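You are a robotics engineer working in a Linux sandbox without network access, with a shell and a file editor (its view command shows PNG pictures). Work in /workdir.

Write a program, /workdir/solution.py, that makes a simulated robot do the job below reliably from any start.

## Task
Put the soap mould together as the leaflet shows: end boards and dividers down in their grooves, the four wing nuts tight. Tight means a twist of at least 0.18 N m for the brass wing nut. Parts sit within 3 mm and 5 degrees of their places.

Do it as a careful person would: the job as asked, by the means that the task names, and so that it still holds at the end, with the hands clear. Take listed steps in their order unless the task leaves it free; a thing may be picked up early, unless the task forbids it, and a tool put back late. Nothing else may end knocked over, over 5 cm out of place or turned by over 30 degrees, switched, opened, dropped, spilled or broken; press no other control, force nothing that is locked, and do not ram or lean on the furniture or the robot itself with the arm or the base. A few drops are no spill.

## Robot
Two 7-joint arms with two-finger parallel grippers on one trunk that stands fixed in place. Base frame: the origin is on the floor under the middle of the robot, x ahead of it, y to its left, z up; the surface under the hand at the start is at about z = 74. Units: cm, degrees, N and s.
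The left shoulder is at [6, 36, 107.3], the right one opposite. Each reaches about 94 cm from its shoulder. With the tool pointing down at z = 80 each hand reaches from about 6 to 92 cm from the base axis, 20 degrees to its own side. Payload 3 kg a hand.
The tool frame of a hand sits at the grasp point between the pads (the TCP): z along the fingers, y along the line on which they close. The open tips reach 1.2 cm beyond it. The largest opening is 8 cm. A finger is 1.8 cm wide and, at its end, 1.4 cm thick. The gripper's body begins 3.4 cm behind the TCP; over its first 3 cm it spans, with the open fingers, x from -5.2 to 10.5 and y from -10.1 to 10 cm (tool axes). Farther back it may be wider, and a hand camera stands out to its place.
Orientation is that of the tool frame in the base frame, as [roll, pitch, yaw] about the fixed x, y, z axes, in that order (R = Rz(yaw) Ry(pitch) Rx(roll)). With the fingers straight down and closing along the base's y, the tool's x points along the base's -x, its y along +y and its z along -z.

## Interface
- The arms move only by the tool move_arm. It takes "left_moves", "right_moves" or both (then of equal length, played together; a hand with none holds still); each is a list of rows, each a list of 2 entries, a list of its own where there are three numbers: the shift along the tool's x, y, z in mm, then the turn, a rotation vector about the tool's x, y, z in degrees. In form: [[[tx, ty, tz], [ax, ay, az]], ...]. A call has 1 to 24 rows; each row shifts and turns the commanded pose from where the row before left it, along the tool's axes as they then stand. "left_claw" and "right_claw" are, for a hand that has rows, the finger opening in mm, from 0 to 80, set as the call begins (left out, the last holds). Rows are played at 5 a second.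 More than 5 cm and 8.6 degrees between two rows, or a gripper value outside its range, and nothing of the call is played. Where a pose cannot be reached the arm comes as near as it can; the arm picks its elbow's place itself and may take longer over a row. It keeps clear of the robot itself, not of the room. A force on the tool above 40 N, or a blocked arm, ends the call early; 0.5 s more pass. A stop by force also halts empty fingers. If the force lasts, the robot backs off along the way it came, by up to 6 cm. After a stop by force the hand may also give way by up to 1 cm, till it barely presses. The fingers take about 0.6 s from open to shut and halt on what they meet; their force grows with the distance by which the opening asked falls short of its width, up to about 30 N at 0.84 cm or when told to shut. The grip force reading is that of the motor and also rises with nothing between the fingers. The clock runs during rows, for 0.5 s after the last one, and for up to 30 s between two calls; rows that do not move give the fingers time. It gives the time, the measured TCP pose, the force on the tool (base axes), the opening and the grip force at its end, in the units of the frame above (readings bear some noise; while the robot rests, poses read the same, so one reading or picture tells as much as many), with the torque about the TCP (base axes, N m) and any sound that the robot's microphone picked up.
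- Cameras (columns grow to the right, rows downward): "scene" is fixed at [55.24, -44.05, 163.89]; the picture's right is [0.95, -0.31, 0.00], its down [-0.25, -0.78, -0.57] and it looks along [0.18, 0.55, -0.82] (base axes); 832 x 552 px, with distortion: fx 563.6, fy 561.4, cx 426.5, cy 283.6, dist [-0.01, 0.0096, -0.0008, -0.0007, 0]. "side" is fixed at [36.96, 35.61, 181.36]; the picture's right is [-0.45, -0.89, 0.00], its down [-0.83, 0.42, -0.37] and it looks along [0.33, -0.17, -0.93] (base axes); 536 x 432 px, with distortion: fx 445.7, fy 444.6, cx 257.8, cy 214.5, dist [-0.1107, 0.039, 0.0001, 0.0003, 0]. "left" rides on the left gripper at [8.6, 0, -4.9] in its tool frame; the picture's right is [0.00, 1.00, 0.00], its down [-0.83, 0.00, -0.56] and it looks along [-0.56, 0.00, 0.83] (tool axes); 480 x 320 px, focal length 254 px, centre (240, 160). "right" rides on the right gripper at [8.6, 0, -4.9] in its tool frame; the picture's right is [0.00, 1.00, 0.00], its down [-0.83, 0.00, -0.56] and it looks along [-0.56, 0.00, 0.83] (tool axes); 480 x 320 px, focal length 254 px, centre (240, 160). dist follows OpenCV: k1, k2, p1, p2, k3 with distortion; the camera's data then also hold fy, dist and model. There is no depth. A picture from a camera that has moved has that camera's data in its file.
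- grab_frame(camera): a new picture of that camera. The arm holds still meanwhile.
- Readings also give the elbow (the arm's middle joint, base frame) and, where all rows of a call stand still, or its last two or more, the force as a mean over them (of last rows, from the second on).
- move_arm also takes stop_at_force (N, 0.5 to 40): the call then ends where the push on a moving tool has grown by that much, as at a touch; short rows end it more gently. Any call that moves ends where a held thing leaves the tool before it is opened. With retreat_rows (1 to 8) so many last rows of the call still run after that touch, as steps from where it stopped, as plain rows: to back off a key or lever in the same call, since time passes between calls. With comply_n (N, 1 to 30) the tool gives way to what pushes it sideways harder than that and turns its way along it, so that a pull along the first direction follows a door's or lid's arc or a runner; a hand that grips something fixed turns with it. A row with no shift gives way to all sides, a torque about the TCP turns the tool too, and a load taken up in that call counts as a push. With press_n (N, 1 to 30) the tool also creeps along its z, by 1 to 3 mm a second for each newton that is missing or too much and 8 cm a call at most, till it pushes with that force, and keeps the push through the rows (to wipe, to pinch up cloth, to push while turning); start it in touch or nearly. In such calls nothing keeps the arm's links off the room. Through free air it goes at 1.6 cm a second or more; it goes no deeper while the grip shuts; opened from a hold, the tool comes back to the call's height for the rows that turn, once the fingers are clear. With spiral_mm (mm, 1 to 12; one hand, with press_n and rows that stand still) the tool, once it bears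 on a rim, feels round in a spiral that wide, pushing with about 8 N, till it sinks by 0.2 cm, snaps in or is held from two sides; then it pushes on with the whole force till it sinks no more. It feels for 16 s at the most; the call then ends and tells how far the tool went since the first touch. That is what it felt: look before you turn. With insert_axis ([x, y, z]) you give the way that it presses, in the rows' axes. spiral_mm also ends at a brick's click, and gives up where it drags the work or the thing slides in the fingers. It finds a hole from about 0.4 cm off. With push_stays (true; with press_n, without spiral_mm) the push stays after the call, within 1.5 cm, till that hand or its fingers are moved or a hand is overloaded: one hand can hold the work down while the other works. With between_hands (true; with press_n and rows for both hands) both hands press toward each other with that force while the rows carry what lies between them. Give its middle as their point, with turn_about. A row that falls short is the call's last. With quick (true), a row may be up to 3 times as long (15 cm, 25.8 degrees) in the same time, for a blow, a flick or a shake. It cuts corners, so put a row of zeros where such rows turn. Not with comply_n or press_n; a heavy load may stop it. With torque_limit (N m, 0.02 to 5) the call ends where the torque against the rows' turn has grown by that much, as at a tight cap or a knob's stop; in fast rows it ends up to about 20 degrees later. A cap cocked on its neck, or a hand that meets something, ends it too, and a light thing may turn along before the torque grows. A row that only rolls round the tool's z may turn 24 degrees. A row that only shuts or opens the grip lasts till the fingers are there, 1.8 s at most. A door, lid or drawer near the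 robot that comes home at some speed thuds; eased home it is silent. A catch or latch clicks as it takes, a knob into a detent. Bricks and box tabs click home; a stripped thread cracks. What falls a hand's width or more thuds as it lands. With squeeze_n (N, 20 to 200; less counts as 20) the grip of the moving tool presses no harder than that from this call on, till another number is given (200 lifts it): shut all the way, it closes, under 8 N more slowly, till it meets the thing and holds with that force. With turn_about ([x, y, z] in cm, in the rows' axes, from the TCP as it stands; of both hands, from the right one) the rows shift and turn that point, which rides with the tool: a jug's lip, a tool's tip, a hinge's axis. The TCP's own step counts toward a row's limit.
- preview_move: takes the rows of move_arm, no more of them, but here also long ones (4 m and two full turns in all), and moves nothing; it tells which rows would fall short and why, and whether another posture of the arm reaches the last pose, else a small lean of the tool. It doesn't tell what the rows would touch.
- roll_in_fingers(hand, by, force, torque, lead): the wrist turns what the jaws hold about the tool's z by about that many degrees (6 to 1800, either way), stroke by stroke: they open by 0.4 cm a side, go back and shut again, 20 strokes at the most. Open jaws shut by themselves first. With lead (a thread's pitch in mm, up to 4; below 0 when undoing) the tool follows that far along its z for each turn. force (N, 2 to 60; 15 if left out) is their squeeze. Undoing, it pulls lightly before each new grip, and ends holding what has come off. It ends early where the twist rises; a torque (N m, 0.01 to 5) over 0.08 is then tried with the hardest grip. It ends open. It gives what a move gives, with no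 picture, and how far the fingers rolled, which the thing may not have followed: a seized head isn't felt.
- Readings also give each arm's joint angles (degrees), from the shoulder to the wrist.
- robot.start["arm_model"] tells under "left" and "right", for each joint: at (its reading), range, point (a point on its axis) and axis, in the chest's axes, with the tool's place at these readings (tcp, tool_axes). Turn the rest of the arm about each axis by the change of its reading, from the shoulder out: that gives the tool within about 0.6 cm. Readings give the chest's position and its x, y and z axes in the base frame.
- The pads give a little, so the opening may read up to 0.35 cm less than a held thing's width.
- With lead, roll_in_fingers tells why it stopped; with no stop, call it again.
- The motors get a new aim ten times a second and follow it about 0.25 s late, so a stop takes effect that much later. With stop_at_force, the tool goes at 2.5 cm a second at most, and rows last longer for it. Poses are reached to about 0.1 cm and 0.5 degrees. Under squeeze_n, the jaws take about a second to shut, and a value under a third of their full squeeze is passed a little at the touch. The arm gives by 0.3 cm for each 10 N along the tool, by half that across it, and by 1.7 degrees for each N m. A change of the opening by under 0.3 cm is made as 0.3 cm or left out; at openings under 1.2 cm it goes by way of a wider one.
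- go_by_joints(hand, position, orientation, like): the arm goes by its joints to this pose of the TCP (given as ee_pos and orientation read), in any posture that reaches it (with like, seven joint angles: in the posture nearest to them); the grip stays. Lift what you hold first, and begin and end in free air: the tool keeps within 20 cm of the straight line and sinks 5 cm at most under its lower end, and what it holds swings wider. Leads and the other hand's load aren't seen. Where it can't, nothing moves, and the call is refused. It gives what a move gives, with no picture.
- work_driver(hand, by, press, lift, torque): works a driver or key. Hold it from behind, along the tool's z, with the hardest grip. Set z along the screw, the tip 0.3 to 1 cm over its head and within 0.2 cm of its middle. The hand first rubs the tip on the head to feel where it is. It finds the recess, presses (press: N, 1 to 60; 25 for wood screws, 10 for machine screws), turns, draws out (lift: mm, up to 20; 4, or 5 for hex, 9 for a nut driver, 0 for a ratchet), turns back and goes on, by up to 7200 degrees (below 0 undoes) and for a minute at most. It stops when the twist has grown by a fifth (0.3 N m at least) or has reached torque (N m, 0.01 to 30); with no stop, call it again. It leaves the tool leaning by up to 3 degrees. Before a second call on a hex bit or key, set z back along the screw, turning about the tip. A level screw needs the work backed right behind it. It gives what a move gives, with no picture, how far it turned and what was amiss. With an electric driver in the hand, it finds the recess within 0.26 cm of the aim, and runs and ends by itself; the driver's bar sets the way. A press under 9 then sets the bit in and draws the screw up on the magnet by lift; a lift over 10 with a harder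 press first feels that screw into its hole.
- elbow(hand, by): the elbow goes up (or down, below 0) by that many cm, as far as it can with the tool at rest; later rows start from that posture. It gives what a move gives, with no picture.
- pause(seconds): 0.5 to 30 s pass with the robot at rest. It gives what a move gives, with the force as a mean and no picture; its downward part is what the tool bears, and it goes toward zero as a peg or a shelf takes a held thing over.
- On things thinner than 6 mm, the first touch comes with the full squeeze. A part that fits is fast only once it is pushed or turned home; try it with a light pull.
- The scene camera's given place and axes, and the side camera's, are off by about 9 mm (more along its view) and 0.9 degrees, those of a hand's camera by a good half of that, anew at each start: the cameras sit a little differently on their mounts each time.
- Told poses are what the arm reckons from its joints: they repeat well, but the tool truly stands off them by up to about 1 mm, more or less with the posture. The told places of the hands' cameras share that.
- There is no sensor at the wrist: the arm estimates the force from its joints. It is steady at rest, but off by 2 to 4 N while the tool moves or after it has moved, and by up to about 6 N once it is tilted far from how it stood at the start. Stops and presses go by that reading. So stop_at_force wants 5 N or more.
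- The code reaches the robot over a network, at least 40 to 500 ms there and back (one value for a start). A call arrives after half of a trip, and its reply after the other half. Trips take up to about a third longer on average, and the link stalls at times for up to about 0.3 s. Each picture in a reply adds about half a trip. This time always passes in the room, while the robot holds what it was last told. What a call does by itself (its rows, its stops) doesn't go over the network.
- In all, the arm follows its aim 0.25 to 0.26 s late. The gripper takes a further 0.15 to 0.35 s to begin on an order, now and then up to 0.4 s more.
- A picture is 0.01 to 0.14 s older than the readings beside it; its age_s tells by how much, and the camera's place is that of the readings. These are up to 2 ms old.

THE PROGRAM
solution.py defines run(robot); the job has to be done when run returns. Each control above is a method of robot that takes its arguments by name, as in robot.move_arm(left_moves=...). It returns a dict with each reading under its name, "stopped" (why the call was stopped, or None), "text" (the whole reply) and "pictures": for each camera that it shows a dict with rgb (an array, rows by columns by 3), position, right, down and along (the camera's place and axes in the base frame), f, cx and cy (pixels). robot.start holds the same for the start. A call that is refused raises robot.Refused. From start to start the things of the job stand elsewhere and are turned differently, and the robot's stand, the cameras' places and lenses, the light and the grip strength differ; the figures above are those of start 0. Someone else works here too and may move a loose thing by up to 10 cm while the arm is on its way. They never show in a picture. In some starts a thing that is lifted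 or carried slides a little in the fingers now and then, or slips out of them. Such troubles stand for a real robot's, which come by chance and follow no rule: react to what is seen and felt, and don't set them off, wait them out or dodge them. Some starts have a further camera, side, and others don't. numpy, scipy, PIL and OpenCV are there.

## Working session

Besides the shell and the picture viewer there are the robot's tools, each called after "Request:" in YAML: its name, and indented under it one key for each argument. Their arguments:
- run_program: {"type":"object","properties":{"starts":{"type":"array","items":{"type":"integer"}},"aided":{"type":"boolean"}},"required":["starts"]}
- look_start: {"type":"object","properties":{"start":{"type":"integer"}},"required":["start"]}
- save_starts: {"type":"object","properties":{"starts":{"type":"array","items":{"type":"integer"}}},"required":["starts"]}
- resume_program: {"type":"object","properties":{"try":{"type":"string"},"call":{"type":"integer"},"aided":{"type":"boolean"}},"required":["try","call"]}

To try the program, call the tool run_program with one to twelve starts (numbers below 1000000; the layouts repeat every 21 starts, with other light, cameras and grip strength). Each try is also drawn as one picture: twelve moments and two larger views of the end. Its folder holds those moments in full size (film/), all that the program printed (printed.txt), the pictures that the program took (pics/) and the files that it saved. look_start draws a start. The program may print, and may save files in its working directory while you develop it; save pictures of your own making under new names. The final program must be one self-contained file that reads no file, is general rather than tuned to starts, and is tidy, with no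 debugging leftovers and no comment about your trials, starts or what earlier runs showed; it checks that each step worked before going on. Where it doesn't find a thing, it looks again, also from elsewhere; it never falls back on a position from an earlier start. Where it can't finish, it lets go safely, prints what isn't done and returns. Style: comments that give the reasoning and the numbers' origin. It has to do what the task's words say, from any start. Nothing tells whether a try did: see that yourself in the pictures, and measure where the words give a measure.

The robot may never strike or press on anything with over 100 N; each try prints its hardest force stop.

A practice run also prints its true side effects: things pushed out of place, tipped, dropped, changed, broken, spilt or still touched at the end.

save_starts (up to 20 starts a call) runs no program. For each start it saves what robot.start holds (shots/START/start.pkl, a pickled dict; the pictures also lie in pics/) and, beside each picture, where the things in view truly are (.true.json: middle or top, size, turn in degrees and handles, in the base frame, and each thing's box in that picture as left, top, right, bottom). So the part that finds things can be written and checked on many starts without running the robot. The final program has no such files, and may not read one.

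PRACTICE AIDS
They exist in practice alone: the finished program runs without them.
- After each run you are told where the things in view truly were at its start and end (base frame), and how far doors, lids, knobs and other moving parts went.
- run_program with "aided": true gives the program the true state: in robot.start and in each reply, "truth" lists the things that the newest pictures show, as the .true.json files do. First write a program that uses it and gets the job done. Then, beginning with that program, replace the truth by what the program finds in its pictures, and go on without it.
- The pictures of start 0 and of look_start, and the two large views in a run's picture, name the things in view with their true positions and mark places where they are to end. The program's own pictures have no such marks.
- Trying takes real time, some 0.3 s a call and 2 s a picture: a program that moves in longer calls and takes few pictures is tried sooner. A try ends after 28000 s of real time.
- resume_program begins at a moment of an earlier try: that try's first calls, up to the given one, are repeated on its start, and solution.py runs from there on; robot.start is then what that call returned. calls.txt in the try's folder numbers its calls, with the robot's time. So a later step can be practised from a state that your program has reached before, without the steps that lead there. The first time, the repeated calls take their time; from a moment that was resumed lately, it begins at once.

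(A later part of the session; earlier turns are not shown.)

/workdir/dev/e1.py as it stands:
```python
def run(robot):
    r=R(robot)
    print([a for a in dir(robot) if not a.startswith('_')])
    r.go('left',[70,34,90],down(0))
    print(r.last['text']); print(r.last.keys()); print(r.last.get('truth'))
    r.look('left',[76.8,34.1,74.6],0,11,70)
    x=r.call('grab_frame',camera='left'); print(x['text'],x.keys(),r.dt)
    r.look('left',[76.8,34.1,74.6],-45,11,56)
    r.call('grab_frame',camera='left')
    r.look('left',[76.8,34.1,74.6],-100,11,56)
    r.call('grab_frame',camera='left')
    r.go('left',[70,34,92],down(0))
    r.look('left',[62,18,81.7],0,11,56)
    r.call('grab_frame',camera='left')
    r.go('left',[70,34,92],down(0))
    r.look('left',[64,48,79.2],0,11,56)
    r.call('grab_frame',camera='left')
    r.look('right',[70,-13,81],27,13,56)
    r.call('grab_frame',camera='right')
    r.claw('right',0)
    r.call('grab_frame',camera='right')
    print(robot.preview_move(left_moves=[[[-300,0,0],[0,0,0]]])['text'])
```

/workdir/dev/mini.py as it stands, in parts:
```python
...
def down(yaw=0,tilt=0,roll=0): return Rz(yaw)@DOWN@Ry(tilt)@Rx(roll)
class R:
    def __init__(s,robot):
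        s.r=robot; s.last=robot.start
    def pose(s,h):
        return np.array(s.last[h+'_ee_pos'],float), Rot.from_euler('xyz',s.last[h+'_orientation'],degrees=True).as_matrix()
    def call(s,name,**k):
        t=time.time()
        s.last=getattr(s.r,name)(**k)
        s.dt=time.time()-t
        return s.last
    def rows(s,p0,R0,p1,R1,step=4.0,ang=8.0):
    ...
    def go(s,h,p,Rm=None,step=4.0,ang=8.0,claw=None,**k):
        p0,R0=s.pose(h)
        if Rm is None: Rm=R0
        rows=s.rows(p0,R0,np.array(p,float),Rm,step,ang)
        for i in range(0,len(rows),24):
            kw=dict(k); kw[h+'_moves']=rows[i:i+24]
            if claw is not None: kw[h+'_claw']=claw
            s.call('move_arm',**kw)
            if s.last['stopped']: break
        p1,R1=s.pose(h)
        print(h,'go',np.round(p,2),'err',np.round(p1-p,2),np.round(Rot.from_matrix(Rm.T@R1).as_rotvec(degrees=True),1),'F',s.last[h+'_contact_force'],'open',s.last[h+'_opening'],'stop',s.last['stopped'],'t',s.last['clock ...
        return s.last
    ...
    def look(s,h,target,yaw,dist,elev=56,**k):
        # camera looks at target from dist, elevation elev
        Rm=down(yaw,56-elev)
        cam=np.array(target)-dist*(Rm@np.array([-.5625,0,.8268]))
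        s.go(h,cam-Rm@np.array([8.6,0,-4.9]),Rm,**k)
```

```bash
cd /workdir; head -c 1800 runs/003_start0/printed.txt; ls -R runs/003_start0 | head -40; cat runs/003_start0/calls.txt | cut -c1-200
python3 - <<'E'
s=open('dev/mini.py').read()
s=s.replace("""        s.last=getattr(s.r,name)(**k)
        s.dt=time.time()-t
        return s.last""","""        x=getattr(s.r,name)(**k)
        s.dt=time.time()-t
        if 'clock' in x and 'left_ee_pos' in x: s.last=x
        return x""")
open('dev/mini.py','w').write(s)
s=open('dev/e1.py').read()
s=s.replace("    print(r.last['text']); print(r.last.keys()); print(r.last.get('truth'))\n","")
open('dev/e1.py','w').write(s)
E
cat dev/mini.py dev/e1.py > solution.py
```

```text
['Refused', 'start']
left go [70 34 90] err [-0.06  0.    0.  ] [ 0.   0.1 -0. ] F [-1.0, -0.8, -1.6] open 7.99 stop None t 2.2 dt 1.2 []
clock: 2.2
left_ee_pos: [69.94, 34.0, 90.0]
left_orientation: [-180.0, -0.1, -180.0]
left_contact_force: [-1.0, -0.8, -1.6]
left_wrist_torque: [-0.04, 0.04, 0.04]
left_opening: 7.99
left_finger_force: 0.1
left_joint angles: [0.6, 27.6, 1.2, 106.5, -0.8, 46.1, 2.3]
left_elbow: [27.9, 35.6, 131.49]
right_ee_pos: [55.51, -13.64, 103.88]
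right_orientation: [-179.9, 0.0, 179.9]
right_contact_force: [1.0, -0.9, -0.3]
right_wrist_torque: [0.12, -0.03, 0.04]
right_opening: 7.99
right_finger_force: 0.0
right_joint angles: [19.9, 1.3, 4.5, 121.9, -0.2, 56.8, 24.5]
right_elbow: [14.21, -32.42, 138.69]
left joints allow a turn about the tool's z of: [240.0, -150.0]
chest position: [-0.04, -0.0, 107.29]
chest axes: [[1.0, 0.0, 0.0003], [0.0, 1.0, 0.0001], [-0.0003, -0.0001, 1.0]]
dict_keys(['stopped', 'text', 'clock', 'left_ee_pos', 'left_orientation', 'left_contact_force', 'left_wrist_torque', 'left_opening', 'left_finger_force', 'left_joint angles', 'left_elbow', 'right_ee_pos', 'right_orientation', 'right_contact_force', 'right_wrist_torque', 'right_opening', 'right_finger_force', 'right_joint angles', 'right_elbow', "left joints allow a turn about the tool's z of", 'chest position', 'chest axes', 'truth', 'pictures'])
[{'name': 'mould base', 'centre': [69.6, 13.1, 77.8], 'size': [30.0, 13.2, 7.7], 'yaw': -40.0, 'tilt': 0, 'foot_top_z': [74.0, 81.7]}, {'name': 'mould side', 'centre': [75.0, 48.7, 76.6], 'size': [28.8, 2.4, 5.2], 'yaw': 3.0, 'tilt': 0, 'foot_top_z': [74.0, 79.2]}, {'name': 'mould side', 'centre': [71.6, 65.2, 76.6], 'size': [28.8, 2.4, 5.2], 'yaw': -174.0, 'tilt': 0, 'foot_top_z': [74.0, 79.2]}, {'name': 'end board', 'centre': [runs/003_start0:
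calls.txt
film
film.png
pics
printed.txt
solution.py

runs/003_start0/film:
00_0s.png
01_0s.png
02_0s.png
03_0s.png
04_0s.png
05_0s.png
06_4s.png
07_4s.png
08_4s.png
09_4s.png
10_4s.png
11_4s.png

runs/003_start0/pics:
000_left.json
000_left.png
000_right.json
000_right.png
000_scene.json
000_scene.png
000_side.json
000_side.png
003_left.json
003_left.png
1 2.2 s move_arm
2 3.7 s move_arm
3 3.8 s grab_frame
```

Request:
run_program:
  starts: [0]
  aided: true

```text
start 0: the program ran to its end; ended at 21 s after 18 calls; force stops 0; side effects: none; picture: runs/004_start0/film.png
truly, at the start (base frame, cm): mould base middle [69.6, 13.1, 77.8], turned -40.0 degrees; mould side middle [75.0, 48.7, 76.6], turned 3.0 degrees; mould side middle [71.6, 65.2, 76.6], turned -174.0 degrees; end board middle [68.3, -9.6, 77.4], turned -63.0 degrees; mould divider middle [70.0, -13.2, 78.3], turned -63.0 degrees; mould divider middle [71.8, -16.8, 78.3], turned -63.0 degrees; mould divider middle [73.6, -20.3, 78.3], turned -63.0 degrees; mould divider middle [75.4, -23.9, 78.3], turned -63.0 degrees; end board middle [77.2, -27.5, 77.4], turned -63.0 degrees; brass wing nut middle [83.1, 39.7, 74.6], turned -178.0 degrees; brass wing nut middle [67.0, 55.1, 74.6], turned 113.0 degrees; brass wing nut middle [76.8, 34.1, 74.6], turned -100.0 degrees; brass wing nut middle [91.5, 13.3, 74.6], turned 28.0 degrees; slotted block middle [72.7, -18.5, 75.2], turned -63.0 degrees
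truly, at the end (base frame, cm): mould base middle [69.6, 13.1, 77.8], turned -40.0 degrees; mould side middle [75.0, 48.7, 76.6], turned 3.0 degrees; mould side middle [71.6, 65.2, 76.6], turned -174.0 degrees; end board middle [68.3, -9.6, 77.4], turned -63.0 degrees; mould divider middle [70.0, -13.2, 78.3], turned -63.0 degrees; mould divider middle [71.8, -16.8, 78.3], turned -63.0 degrees; mould divider middle [73.6, -20.3, 78.3], turned -63.0 degrees; mould divider middle [75.4, -23.9, 78.3], turned -63.0 degrees; end board middle [77.2, -27.5, 77.4], turned -63.0 degrees; brass wing nut middle [83.1, 39.7, 74.6], turned -178.0 degrees; brass wing nut middle [67.0, 55.1, 74.6], turned 113.0 degrees; brass wing nut middle [76.8, 34.1, 74.6], turned -100.0 degrees; brass wing nut middle [91.5, 13.3, 74.6], turned 28.0 degrees; slotted block middle [72.7, -18.5, 75.2], turned -63.0 degrees; leaflet middle [109.5, 7.1, 87.3], turned -92.0 degrees
['Refused', 'start']
left go [70 34 90] err [-0.06  0.    0.  ] [ 0.   0.1 -0. ] F [-1.0, -0.8, -1.6] open 7.99 stop None t 2.2 dt 1.0 []
left go [78.13 34.1  79.25] err [0.04 0.   0.09] [ 0.1  0.1 -0. ] F [-1.2, -0.2, -1.9] open 7.99 stop None t 3.7 dt 0.7 []
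taken dict_keys(['stopped', 'text', 'taken', 'truth', 'pictures']) 0.321331262588501
left go [78.51 32.39 78.79] err [ 0.01  0.01 -0.02] [-0.3 -0.   0.3] F [-1.1, 0.6, -1.1] open 7.99 stop None t 5.8 dt 0.9 []
left go [76.38 31.72 78.79] err [ 0.04  0.01 -0.04] [-0.2  0.1 -0.3] F [-0.9, -0.9, -2.3] open 7.99 stop None t 7.8 dt 0.9 []
left go [70 34 92] err [ 0.    0.04 -0.04] [-0.   0.  -0.1] F [-0.7, -0.6, -0.8] open 7.99 stop None t 11.1 dt 1.4 []
left go [64.41 18.   85.89] err [-0.06 -0.02  0.12] [-0.1  0.  -0. ] F [-1.0, 1.6, -0.9] open 7.99 stop None t 12.7 dt 1.0 []
left go [70 34 92] err [ 0.06  0.02 -0.08] [0.2 0.1 0.1] F [-1.0, -1.0, -1.1] open 7.99 stop None t 14.5 dt 0.8 []
left go [66.41 48.   83.39] err [ 0.09 -0.18  0.08] [0.2 0.1 0.1] F [-0.4, -0.4, -1.3] open 7.99 stop None t 16.8 dt 1.0 []
right go [ 71.15 -12.42  86.85] err [0.04 0.04 0.04] [-0.2  0.2  0.2] F [-0.3, 0.0, 1.9] open 7.99 stop None t 18.8 dt 0.8 []
right claw 0 0.0 23.8 [0.9, 0.1, 1.0]
left hand would fall short: row 1 (row 1: the arm is stretched; short by 10.7 cm and 0.0 degrees; no clear posture reaches the last pose from here)
```

```bash
cd /workdir; cat > dev/sheet.py <<'E'
import sys,glob,os
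from PIL import Image,ImageDraw
def sheet(files,cols,scale,out,crop=None):
    ims=[]
    for f in files:
        im=Image.open(f).convert('RGB')
        if crop: im=im.crop(crop)
        im=im.resize((int(im.width*scale),int(im.height*scale)),Image.BICUBIC if scale>=1 else Image.LANCZOS)
        ImageDraw.Draw(im).text((3,3),os.path.basename(f),fill=(255,255,0)); ims.append(im)
    w=max(i.width for i in ims);h=max(i.height for i in ims)
    rows=(len(ims)+cols-1)//cols
    S=Image.new('RGB',(cols*w,rows*h))
    for i,im in enumerate(ims): S.paste(im,((i%cols)*w,(i//cols)*h))
    S.save(out)
if __name__=='__main__':
    # sheet.py out cols scale crop|- files...
    crop=None if sys.argv[4]=='-' else tuple(map(int,sys.argv[4].split(',')))
    sheet(sys.argv[5:],int(sys.argv[2]),float(sys.argv[3]),sys.argv[1],crop)
E
ls runs/004_start0/pics; python3 dev/sheet.py /tmp/a.png 2 2 - $(ls runs/004_start0/pics/*.png | grep -v 000_ | tail -6)
```

```text
000_left.json
000_left.png
000_right.json
000_right.png
000_scene.json
000_scene.png
000_side.json
000_side.png
003_left.json
003_left.png
006_left.json
006_left.png
008_left.json
008_left.png
012_left.json
012_left.png
016_left.json
016_left.png
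018_right.json
018_right.png
020_right.json
020_right.png
```

View /tmp/a.png

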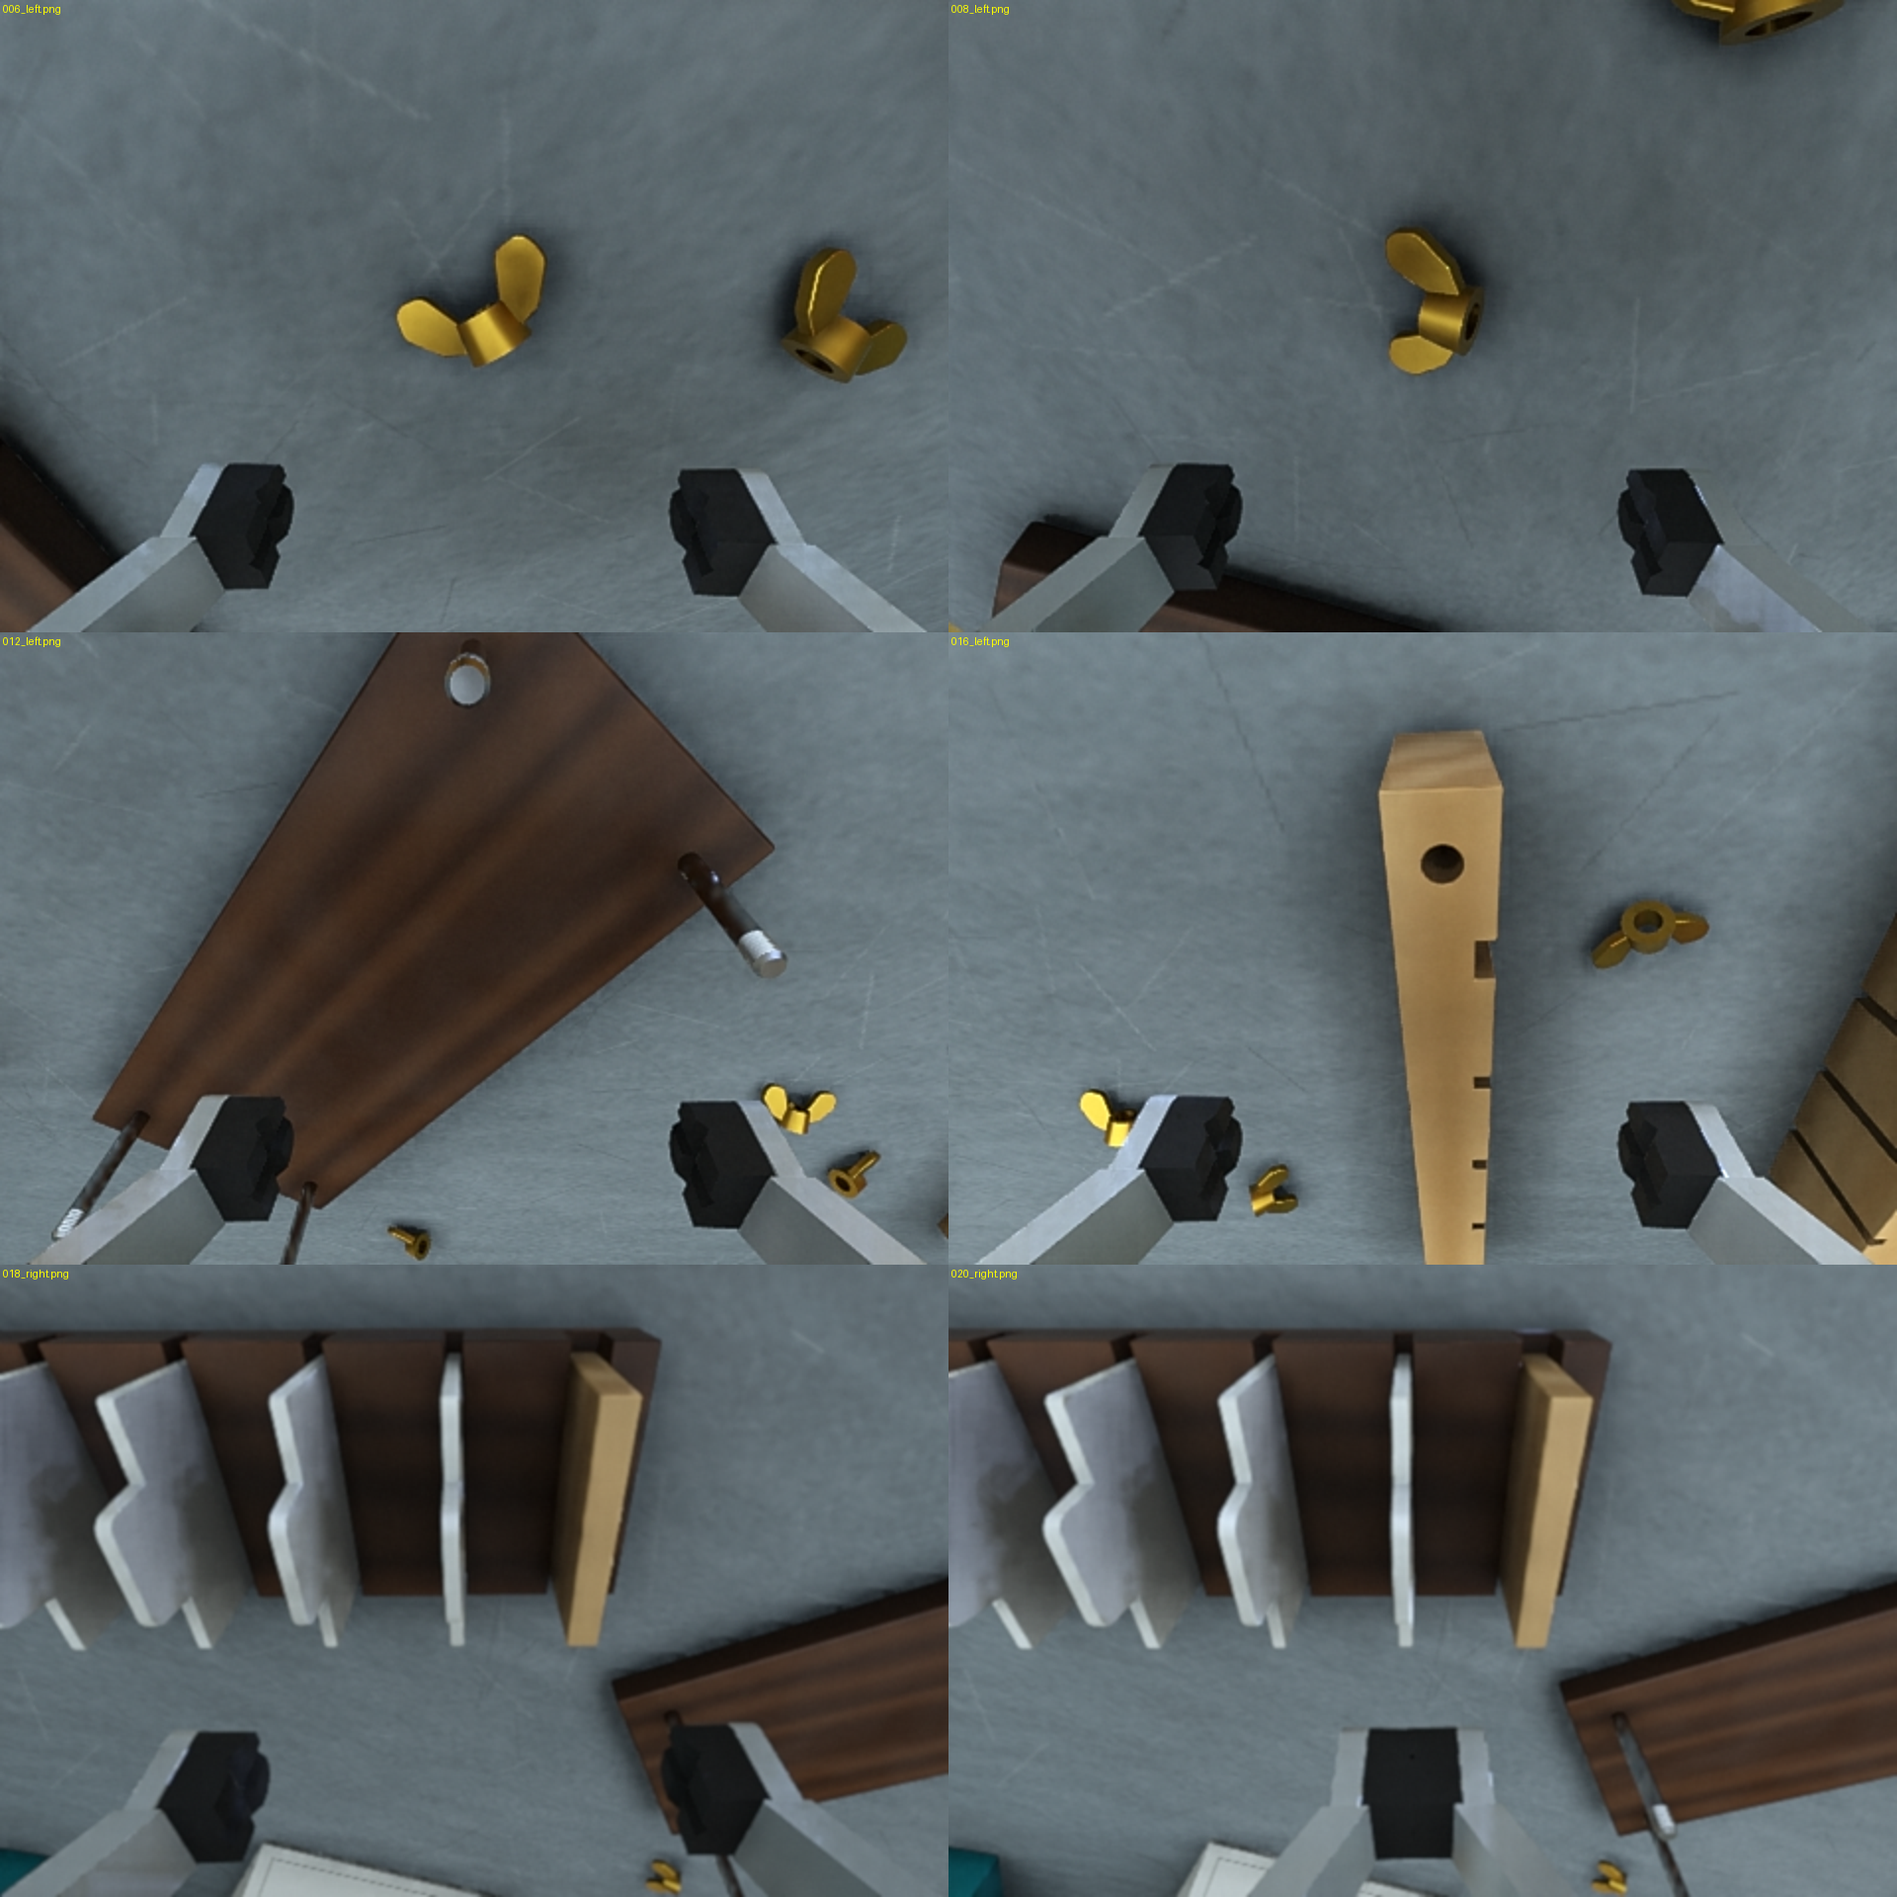

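```bash
cd /workdir; python3 - <<'E'
import pickle,numpy as np
from scipy.spatial.transform import Rotation as Rot
np.set_printoptions(precision=3,suppress=True,linewidth=200)
for s in range(0,21,2):
    d=pickle.load(open(f'shots/{s}/start.pkl','rb'))
    o=[]
    for h in('left','right'):
        p=d['pictures'][h]
        R=Rot.from_euler('xyz',d[h+'_orientation'],degrees=True).as_matrix()
        o.append((R.T@(p['position']-np.array(d[h+'_ee_pos'])),R.T@p['along'],p['f'],p['cx'],p['cy'],p.get('dist')))
    p=d['pictures']['scene']
    print(s,o[0],o[1][2],p['rgb'].shape,p['f'],p.get('model'),p['position'],d['pictures']['side']['position'],d['pictures']['side']['rgb'].shape,d['pictures']['side'].get('model'))
E
python3 dev/sheet.py /tmp/a.png 4 1 - $(for s in 1 2 3 5 6 8 10 11 13 15 17 19; do echo shots/$s/pics/000_left.png; done)
```

```text
0 (array([ 8.56,  0.03, -4.93]), array([-0.563,  0.001,  0.827]), 254.1, 240.0, 160.0, None) 254.1 (552, 832, 3) 563.6 radial [ 55.24 -44.05 163.89] [ 36.96  35.61 181.36] (432, 536, 3) radial
2 (array([ 8.539,  0.025, -4.925]), array([-0.562,  0.   ,  0.828]), 254.1, 240.0, 160.0, None) 254.1 (552, 832, 3) 743.4 radial [ 18.31 -61.22 171.21] [ 42.27  28.8  200.42] (432, 536, 3) radial
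4 (array([ 8.64 ,  0.035, -4.9  ]), array([-0.563,  0.001,  0.827]), 254.1, 240.0, 160.0, None) 254.1 (552, 832, 3) 564.0 radial [ 52.05 -44.88 159.95] [ 58.85  23.09 182.53] (432, 536, 3) radial
6 (array([ 8.54,  0.06, -4.86]), array([-0.562, -0.   ,  0.827]), 254.1, 240.0, 160.0, None) 254.1 (552, 832, 3) 712.0 radial [ 42.06 -31.84 167.78] [ 89.19  20.84 187.52] (432, 536, 3) radial
8 (array([ 8.572, -0.039, -4.925]), array([-0.562, -0.001,  0.827]), 254.1, 240.0, 160.0, None) 254.1 (552, 832, 3) 471.5 radial [ 40.53  67.18 167.97] [ 42.96   4.71 186.59] (432, 536, 3) radial
10 (array([ 8.54, -0.01, -4.93]), array([-0.562, -0.001,  0.827]), 254.1, 240.0, 160.0, None) 254.1 (552, 832, 3) 456.1 radial [ 47.87 100.59 159.25] [ 25.87  59.37 219.15] (432, 536, 3) radial
12 (array([ 8.62,  0.04, -4.93]), array([-0.563, -0.001,  0.827]), 254.1, 240.0, 160.0, None) 254.1 (552, 832, 3) 632.2 radial [ 94.36 -35.59 169.28] [ 34.57  47.71 213.29] (432, 536, 3) radial
14 (array([ 8.66,  0.  , -4.93]), array([-0.561,  0.   ,  0.828]), 254.1, 240.0, 160.0, None) 254.1 (552, 832, 3) 743.4 radial [ 28.46 -88.07 155.46] [ 24.45 -40.32 229.08] (432, 536, 3) radial
16 (array([ 8.55, -0.  , -4.9 ]), array([-0.562, -0.001,  0.827]), 254.1, 240.0, 160.0, None) 254.1 (552, 832, 3) 743.4 radial [  6.15  99.3  154.05] [ 46.23  27.15 179.25] (432, 536, 3) radial
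18 (array([ 8.56, -0.02, -4.92]), array([-0.564, -0.   ,  0.826]), 254.1, 240.0, 160.0, None) 254.1 (552, 832, 3) 524.6 radial [ 38.37  88.6  166.88] [ 38.1   25.04 190.64] (432, 536, 3) radial
20 (array([ 8.68, -0.03, -4.91]), array([-0.564,  0.001,  0.826]), 254.1, 240.0, 160.0, None) 254.1 (552, 832, 3) 594.6 radial [ 88.74 -73.41 145.33] [ 30.75  19.35 185.44] (432, 536, 3) radial
```

View /tmp/a.png

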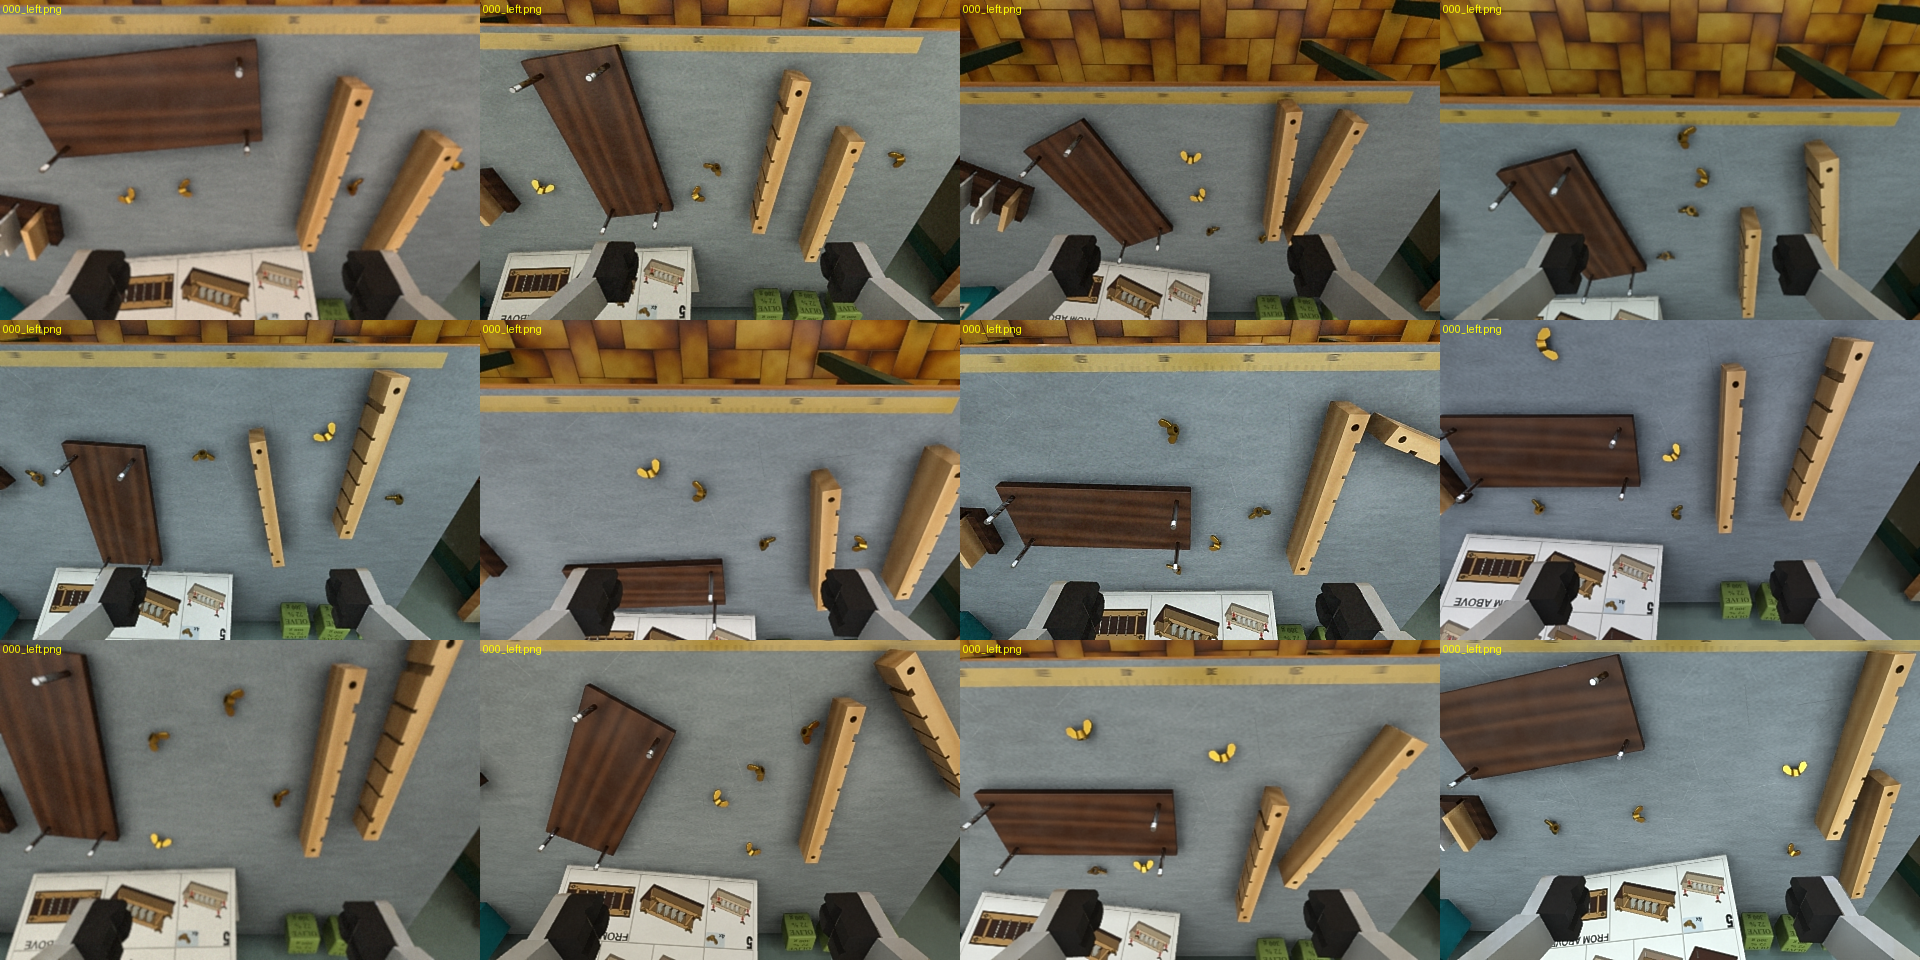

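```bash
cd /workdir; cat > dev/e2.py <<'E'
import pickle
CAM_T=np.array([8.6,0,-4.9])
def run(robot):
    r=R(robot)
    shots=[]
    def snap(h,tag):
        p=r.call('grab_frame',camera=h)['pictures'][h]
        shots.append(dict(tag=tag,h=h,pic=p,last={k:v for k,v in r.last.items() if k!='pictures'}))
        return p
    def campose(p):
        C=np.array([p['right'],p['down'],p['along']]).T
        a=np.radians(34.22)
        M=np.array([[0,1,0],[-np.cos(a),0,-np.sin(a)],[-np.sin(a),0,np.cos(a)]]).T
        Rt=C@M.T
        return np.array(p['position'])-Rt@CAM_T,Rt
    r.go('left',[70,25,92],down(0))
    p,Rt=campose(snap('left','a')); cmd=p.copy(); Rc=Rt.copy()
    rng=np.random.default_rng(0)
    for i in range(12):
        d=rng.normal(size=3)*(10 if i<6 else 0.7); d[2]*=0.3
        if i in(3,4): d*=0
        r.call('move_arm',left_moves=[[list(d),[0,0,0]]]); cmd=cmd+Rc@d/10
        p,Rt=campose(snap('left','a'))
        pe,Re=r.pose('left')
        print(np.round(d,1),'cam-cmd',np.round(p-cmd,3),'read-cam',np.round(pe-p,3),np.round(Rot.from_matrix(Rc.T@Rt).as_rotvec(degrees=True),2),np.round(Rot.from_matrix(Rt.T@Re).as_rotvec(degrees=True),2))
        if i in (1,8):
            r.call('pause',seconds=1); p,Rt=campose(snap('left','a')); pe,Re=r.pose('left')
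            print('   pause','cam-cmd',np.round(p-cmd,3),'read-cam',np.round(pe-p,3))
    shots.clear()
    for z in (100,90):
      for yaw in (-90,-45,0,45,90):
        r.go('left',[72,30,z],down(yaw)); r.call('pause',seconds=0.6); snap('left','cal')
    for t,ro in((20,0),(-20,0),(0,20),(0,-20)):
        r.go('left',[72,30,95],down(0,t,ro)); r.call('pause',seconds=0.6); snap('left','tilt')
    r.go('left',[72,30,95],down(0))
    def lk(h,t,yaw,d,el,tag):
        r.look(h,t,yaw,d,el); r.call('pause',seconds=0.6); snap(h,tag)
    for yaw in (-130,-90,-45,0,45,90): lk('left',[76.8,34.1,74.6],yaw,10.5,60,'nut')
    r.go('left',[70,40,95],down(0))
    for x in (63,69,75,81): lk('left',[x,48.5,79.2],0,12,70,'side')
    r.go('left',[70,45,95],down(0))
    for x in (63,70): lk('left',[x,48.5,79.2],-90,12,56,'side')
    lk('left',[73,48.5,79.2],-90,25,56,'side')
    r.go('left',[65,25,95],down(0))
    for yaw in (-90,-40,20,60): lk('left',[62.5,22,81],yaw,12,56,'stud')
    lk('left',[66,15,76],0,28,65,'base');lk('left',[66,15,76],-50,28,65,'base')
    r.go('left',[50,40,100],down(0))
    for z in (100,90):
      for yaw in (-90,-45,0,45,90):
        r.go('right',[68,-12,z],down(yaw)); r.call('pause',seconds=0.6); snap('right','cal')
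    for yaw in (90,27,-20,-63): lk('right',[69.5,-12,80],yaw,14,56,'board')
    for c in (80,60,40,20,0):
        r.call('move_arm',right_moves=[[[0,0,0],[0,0,0]]]*5,left_moves=[[[0,0,0],[0,0,0]]]*5,left_claw=c,right_claw=c)
        snap('left','claw');snap('right','claw')
    pickle.dump(shots,open('shots_e2.pkl','wb'))
E
sed -i "s/^        print(h,'go'/        if s.verbose or s.last['stopped'] or np.linalg.norm(p1-p)>0.3: print(h,'go'/; s/^class R:/class R:\n    verbose=False/" dev/mini.py
cat dev/mini.py dev/e2.py > solution.py
```

```text
(no output)
```

Request:
run_program:
  starts: [0]

```text
start 0: the program ran to its end; ended at 197 s after 191 calls; force stops 0; side effects: none; picture: runs/005_start0/film.png
truly, at the start (base frame, cm): mould base middle [69.6, 13.1, 77.8], turned -40.0 degrees; mould side middle [75.0, 48.7, 76.6], turned 3.0 degrees; mould side middle [71.6, 65.2, 76.6], turned -174.0 degrees; end board middle [68.3, -9.6, 77.4], turned -63.0 degrees; mould divider middle [70.0, -13.2, 78.3], turned -63.0 degrees; mould divider middle [71.8, -16.8, 78.3], turned -63.0 degrees; mould divider middle [73.6, -20.3, 78.3], turned -63.0 degrees; mould divider middle [75.4, -23.9, 78.3], turned -63.0 degrees; end board middle [77.2, -27.5, 77.4], turned -63.0 degrees; brass wing nut middle [83.1, 39.7, 74.6], turned -178.0 degrees; brass wing nut middle [67.0, 55.1, 74.6], turned 113.0 degrees; brass wing nut middle [76.8, 34.1, 74.6], turned -100.0 degrees; brass wing nut middle [91.5, 13.3, 74.6], turned 28.0 degrees; slotted block middle [72.7, -18.5, 75.2], turned -63.0 degrees
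truly, at the end (base frame, cm): mould base middle [69.6, 13.1, 77.8], turned -40.0 degrees; mould side middle [75.0, 48.7, 76.6], turned 3.0 degrees; mould side middle [71.6, 65.2, 76.6], turned -174.0 degrees; end board middle [68.3, -9.6, 77.4], turned -63.0 degrees; mould divider middle [70.0, -13.2, 78.3], turned -63.0 degrees; mould divider middle [71.8, -16.8, 78.3], turned -63.0 degrees; mould divider middle [73.6, -20.3, 78.3], turned -63.0 degrees; mould divider middle [75.4, -23.9, 78.3], turned -63.0 degrees; end board middle [77.2, -27.5, 77.4], turned -63.0 degrees; brass wing nut middle [83.1, 39.7, 74.6], turned -178.0 degrees; brass wing nut middle [67.0, 55.1, 74.6], turned 113.0 degrees; brass wing nut middle [76.8, 34.1, 74.6], turned -100.0 degrees; brass wing nut middle [91.5, 13.3, 74.6], turned 28.0 degrees; slotted block middle [72.7, -18.5, 75.2], turned -63.0 degrees; leaflet middle [109.5, 7.1, 87.3], turned -92.0 degrees
[ 1.3 -1.3  1.9] cam-cmd [ 0.081 -0.01   0.098] read-cam [-0.043 -0.069 -0.024] [ 0.03 -0.17  0.  ] [0.07 0.03 0.02]
[ 1.  -5.4  1.1] cam-cmd [ 0.016 -0.038  0.099] read-cam [-0.013 -0.026 -0.016] [ 0.04 -0.18  0.02] [0.06 0.04 0.11]
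   pause cam-cmd [ 0.015 -0.037  0.096] read-cam [-0.012 -0.027 -0.023]
[13.   9.5 -2.1] cam-cmd [0.012 0.024 0.074] read-cam [-0.014 -0.095 -0.037] [ 0.08 -0.19 -0.06] [ 0.02 -0.05  0.08]
[-0. -0.  0.] cam-cmd [ 0.028 -0.009  0.068] read-cam [-0.021 -0.032 -0.021] [ 0.05 -0.15 -0.03] [0.05 0.01 0.05]
[-0. -0. -0.] cam-cmd [ 0.028 -0.008  0.068] read-cam [-0.021 -0.032 -0.021] [ 0.05 -0.15 -0.03] [0.05 0.01 0.05]
[-7.3 -5.4 -0.9] cam-cmd [ 0.007 -0.09   0.079] read-cam [-0.033 -0.026 -0.004] [ 0.02 -0.17  0.02] [0.08 0.03 0.1 ]
[ 0.3  0.7 -0. ] cam-cmd [ 0.066 -0.049  0.086] read-cam [-0.043 -0.05  -0.014] [ 0.03 -0.17 -0.01] [0.06 0.03 0.03]
[ 1.  -0.5  0.1] cam-cmd [0.103 0.006 0.076] read-cam [-0.084 -0.028  0.003] [ 0.04 -0.19  0.  ] [0.06 0.05 0.02]
[ 0.6  0.1 -0.2] cam-cmd [ 0.025 -0.073  0.079] read-cam [-0.043 -0.036 -0.006] [ 0.04 -0.18  0.01] [0.06 0.04 0.01]
   pause cam-cmd [ 0.025 -0.061  0.078] read-cam [-0.043 -0.038 -0.004]
[-0.6 -0.3  0. ] cam-cmd [ 0.047 -0.058  0.088] read-cam [-0.039 -0.028 -0.03 ] [ 0.05 -0.14 -0.01] [ 0.05 -0.    0.03]
[-0.7 -0.1 -0. ] cam-cmd [-0.022 -0.043  0.086] read-cam [-0.031 -0.019 -0.031] [ 0.05 -0.15 -0.01] [0.05 0.01 0.03]
[0.4 0.2 0.1] cam-cmd [ 0.015 -0.058  0.093] read-cam [-0.03  -0.019 -0.031] [ 0.05 -0.15 -0.01] [0.05 0.   0.03]
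```

```bash
cd /workdir; ls runs/005_start0; cat > dev/cal0.py <<'E'
import pickle,numpy as np,cv2,itertools,time
from scipy.spatial.transform import Rotation as Rot
from scipy.optimize import least_squares
np.set_printoptions(precision=3,suppress=True,linewidth=200)
S=pickle.load(open('runs/005_start0/shots_e2.pkl','rb'))
def told(p):
    C=np.array([p['right'],p['down'],p['along']]).T
    U,_,Vt=np.linalg.svd(C); return np.array(p['position'],float),U@Vt
def feats(p):
    g=cv2.cvtColor(p['rgb'],cv2.COLOR_RGB2GRAY)
    m=np.full(g.shape,255,np.uint8); m[215:,:185]=0; m[215:,300:]=0
    k,d=cv2.SIFT_create(contrastThreshold=0.006,enable_precise_upscale=True).detectAndCompute(g,m)
    return np.array([q.pt for q in k]),d
def rays(uv,c0=(239.5,159.5),f=254.1):
    d=np.c_[(uv-c0)/f,np.ones(len(uv))]; return d/np.linalg.norm(d,axis=1)[:,None]
def calib(pics,c0=(239.5,159.5),fixz=None):
    F=[feats(p) for p in pics]; T=[told(p) for p in pics]
    I,J,A,B=[],[],[],[]
    for i,j in itertools.combinations(range(len(pics)),2):
        if np.linalg.norm(T[i][0]-T[j][0])<3: continue
        ms=cv2.BFMatcher().knnMatch(F[i][1],F[j][1],k=2)
        for a,b in ms:
            if a.distance<0.7*b.distance: I.append(i);J.append(j);A.append(F[i][0][a.queryIdx]);B.append(F[j][0][a.trainIdx])
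    I=np.array(I);J=np.array(J);A=rays(np.array(A),c0);B=rays(np.array(B),c0)
    P=np.array([t[0] for t in T]);C=np.array([t[1] for t in T])
    def res(x,full=False):
        Pp=P+C@x[:3]; Cc=C@Rot.from_rotvec(x[3:6]).as_matrix()
        a=np.einsum('nij,nj->ni',Cc[I],A);b=np.einsum('nij,nj->ni',Cc[J],B);t=Pp[J]-Pp[I];t/=np.linalg.norm(t,axis=1)[:,None]
        e=np.einsum('ni,ni->n',t,np.cross(a,b))/np.sqrt((np.cross(t,a)**2).sum(1)+(np.cross(t,b)**2).sum(1))*254
        if full:
            w=Pp[J]-Pp[I];ab=(a*b).sum(1);s=((w*a).sum(1)-ab*(w*b).sum(1))/(1-ab**2)
            return e,Pp[I]+s[:,None]*a
        return np.r_[e,x[:3]/0.5*0.3]
    x=np.zeros(6)
    for sc in (5,2,0.5):
        r=least_squares(res,x,loss='cauchy',f_scale=sc);x=r.x
    e,X=res(x,True);ok=np.abs(e)<1
    z=X[ok,2]; zt=z[np.abs(z-74)<1.5]
    a=np.radians(34.22); M=np.array([[0,1,0],[-np.cos(a),0,-np.sin(a)],[-np.sin(a),0,np.cos(a)]]).T
    print(len(e),ok.sum(),'rms',e[ok].std().round(3),'t(tool)',M@x[:3],'rot',np.degrees(x[3:]),'table',np.median(zt).round(3),len(zt))
    return x
if __name__=='__main__':
  for h in('left','right'):
    sel=lambda *t:[s['pic'] for s in S if s['h']==h and s['tag'] in t]
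    t=time.time();calib(sel('cal'));print(time.time()-t)
    calib(sel('cal')[:5]);calib(sel('cal')[5:])
    if h=='left':
        calib(sel('cal','tilt')); calib(sel('cal','tilt'),(240,160)); calib(sel('cal','tilt','nut','side','stud','base'))
    else: calib(sel('cal','board'))
E
python3 dev/cal0.py
```

```text
calls.txt
film
film.png
pics
printed.txt
shots_e2.pkl
solution.py
2706 2336 rms 0.302 t(tool) [ 0.172 -0.011  0.421] rot [-0.305 -0.826 -0.16 ] table 73.138 2225
1.4325432777404785
601 502 rms 0.306 t(tool) [ 4.944 -0.081 -8.172] rot [-0.311 -0.639 -0.413] table 72.678 8
515 464 rms 0.277 t(tool) [ 1.34  -0.369  1.266] rot [-0.345  0.29  -1.7  ] table 72.664 1
5925 5121 rms 0.284 t(tool) [ 0.173 -0.072 -0.499] rot [-0.318 -0.606 -0.458] table 74.07 4751
5925 5114 rms 0.283 t(tool) [ 0.154 -0.066 -0.507] rot [-0.395 -0.513 -0.446] table 74.092 4731
10995 7207 rms 0.299 t(tool) [ 0.146 -0.053 -0.502] rot [-0.291 -0.658 -0.423] table 74.082 6533
2103 1422 rms 0.29 t(tool) [-0.242  0.53   1.793] rot [-0.45  -1.151  2.667] table 73.807 174
1.1935958862304688
478 306 rms 0.322 t(tool) [ 0.48  -0.228  0.509] rot [-0.431  1.327 -0.613] table 73.146 27
290 194 rms 0.26 t(tool) [0.255 1.142 0.239] rot [-0.547 -3.301  5.981] table 72.622 26
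3982 2635 rms 0.296 t(tool) [-0.222  0.166  1.38 ] rot [-0.452  0.273  0.548] table 72.635 1190
```

```bash
cd /workdir; cat > dev/cal1.py <<'E'
import sys; sys.path.insert(0,'dev')
from cal0 import *
a=np.radians(34.22); M=np.array([[0,1,0],[-np.cos(a),0,-np.sin(a)],[-np.sin(a),0,np.cos(a)]]).T
def matches(pics):
    F=[feats(p) for p in pics]; T=[told(p) for p in pics]
    I,J,A,B=[],[],[],[]
    for i,j in itertools.combinations(range(len(pics)),2):
        if np.linalg.norm(T[i][0]-T[j][0])<3: continue
        ms=cv2.BFMatcher().knnMatch(F[i][1],F[j][1],k=2)
        for a,b in ms:
            if a.distance<0.7*b.distance: I.append(i);J.append(j);A.append(F[i][0][a.queryIdx]);B.append(F[j][0][a.trainIdx])
    return np.array(I),np.array(J),np.array(A),np.array(B),np.array([t[0] for t in T]),np.array([t[1] for t in T])
def calib2(pics,c0=(239.5,159.5),freez=False,freef=False):
    I,J,A0,B0,P,C=matches(pics)
    def res(x):
        f=254.1+(x[7] if freef else 0)
        A=rays(A0,c0,f);B=rays(B0,c0,f)
        Pp=P+C@x[:3]; Cc=C@Rot.from_rotvec(x[3:6]).as_matrix()
        z=74+(x[6] if freez else 0)
        a=np.einsum('nij,nj->ni',Cc[I],A);b=np.einsum('nij,nj->ni',Cc[J],B)
        sa=(z-Pp[I,2])/np.minimum(a[:,2],-.1);sb=(z-Pp[J,2])/np.minimum(b[:,2],-.1)
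        d=(Pp[I]+sa[:,None]*a-Pp[J]-sb[:,None]*b)[:,:2]
        return (d/((sa+sb)/2)[:,None]*254)
    x=np.zeros(8)
    for sc in (8,3,1,0.5):
        w=1/np.sqrt(1+(res(x)**2).sum(1)/sc**2)
        for k in range(3):
            x=least_squares(lambda x:np.r_[(res(x)*w[:,None]).ravel(),x[6:]*1e-3],x).x
            w=1/(1+(res(x)**2).sum(1)/sc**2)
    e=np.linalg.norm(res(x),axis=1);ok=e<1.5
    print(len(e),ok.sum(),'rms',np.sqrt((e[ok]**2).mean()).round(3),'t(tool)',M@x[:3],'rot',np.degrees(x[3:6]),x[6:])
    return x
if __name__=='__main__':
  out={}
  for h in('left','right'):
    sel=lambda *t:[s['pic'] for s in S if s['h']==h and s['tag'] in t]
    calib2(sel('cal'))
    calib2(sel('cal')[:5]);calib2(sel('cal')[5:])
    if h=='left':
        calib2(sel('cal','tilt')); calib2(sel('cal','tilt'),(240,160)); calib2(sel('cal','tilt'),freez=True,freef=True); out[h]=calib2(sel('cal','tilt','nut','side','stud','base'))
    else: out[h]=calib2(sel('cal','board'))
  pickle.dump(out,open('dev/cal_start0.pkl','wb'))
E
python3 dev/cal1.py
```

```text
2706 2002 rms 0.584 t(tool) [ 0.179 -0.25  -0.466] rot [-0.332  0.07  -1.518] [0. 0.]
601 403 rms 0.561 t(tool) [ 2.784 -0.396 -9.879] rot [-0.287  0.299 -1.825] [0. 0.]
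515 428 rms 0.553 t(tool) [-3.293 -1.465  7.499] rot [ -0.455   7.795 -12.777] [0. 0.]
5925 4388 rms 0.577 t(tool) [ 0.21  -0.064 -0.494] rot [-0.357 -0.62  -0.472] [0. 0.]
5925 4389 rms 0.581 t(tool) [ 0.206 -0.059 -0.501] rot [-0.446 -0.525 -0.459] [0. 0.]
5925 4402 rms 0.581 t(tool) [ 0.19  -0.062 -0.517] rot [-0.324 -0.621 -0.473] [0.05  0.207]
10995 6002 rms 0.603 t(tool) [ 0.186 -0.05  -0.464] rot [-0.336 -0.66  -0.433] [0. 0.]
2103 1091 rms 0.556 t(tool) [-0.214  0.46  -0.174] rot [-0.452 -0.841  2.144] [0. 0.]
478 221 rms 0.588 t(tool) [-0.263  0.39   0.033] rot [-0.459 -0.634  1.908] [0. 0.]
290 175 rms 0.559 t(tool) [-0.422  0.877  0.305] rot [-0.51  -2.498  4.536] [0. 0.]
3982 2116 rms 0.562 t(tool) [-0.206  0.18  -0.143] rot [-0.453  0.248  0.54 ] [0. 0.]
```

```bash
cd /workdir; cat > dev/meas.py <<'E'
import sys; sys.path.insert(0,'dev')
from cal0 import *
CAL=pickle.load(open('dev/cal_start0.pkl','rb'))
class V:
    def __init__(s,sh):
        x=CAL[sh['h']];P,C=told(sh['pic']);s.P=P+C@x[:3];s.C=C@Rot.from_rotvec(x[3:6]).as_matrix();s.rgb=sh['pic']['rgb']
    def proj(s,X):
        q=(np.asarray(X)-s.P)@s.C; return q[...,:2]/q[...,2:]*254.1+[239.5,159.5]
    def ortho(s,o,ex,ey,xr,yr,ppc):
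        xs=np.arange(xr[0],xr[1],1/ppc);ys=np.arange(yr[1],yr[0],-1/ppc)
        X=np.array(o)+xs[None,:,None]*np.array(ex)+ys[:,None,None]*np.array(ey)
        uv=s.proj(X).astype(np.float32)
        im=cv2.remap(s.rgb,uv[...,0],uv[...,1],cv2.INTER_CUBIC)
        return im
def grid(im,xr,yr,ppc,st=1):
    im=im.copy()
    for x in np.arange(np.ceil(xr[0]),xr[1],st):
        for y in np.arange(np.ceil(yr[0]),yr[1],st):
            cv2.circle(im,(int(round((x-xr[0])*ppc)),int(round((yr[1]-y)*ppc))),1,(255,0,0),-1)
        if abs(x-round(x))<1e-6: cv2.putText(im,'%d'%x,(int((x-xr[0])*ppc)-5,12),0,.4,(255,255,0))
    for y in np.arange(np.ceil(yr[0]),yr[1],1): cv2.putText(im,'%d'%y,(0,int((yr[1]-y)*ppc)+4),0,.4,(255,255,0))
    return im
def save(f,im): cv2.imwrite(f,im[...,::-1])
def views(t,h='left'): return [V(s) for s in S if s['tag']==t and s['h']==h]
if __name__=='__main__':
    a=np.radians(3);ex=[np.cos(a),np.sin(a),0];ey=[-np.sin(a),np.cos(a),0]
    ims=[grid(v.ortho([75,48.7,79.2],ex,ey,(-15.5,15.5),(-2,2),60),(-15.5,15.5),(-2,2),60) for v in views('side')[:7]]
    save('/tmp/a.png',np.vstack([ims[i] for i in (0,1,3,4,6)]))
E
python3 dev/meas.py
```

```text
(no output)
```

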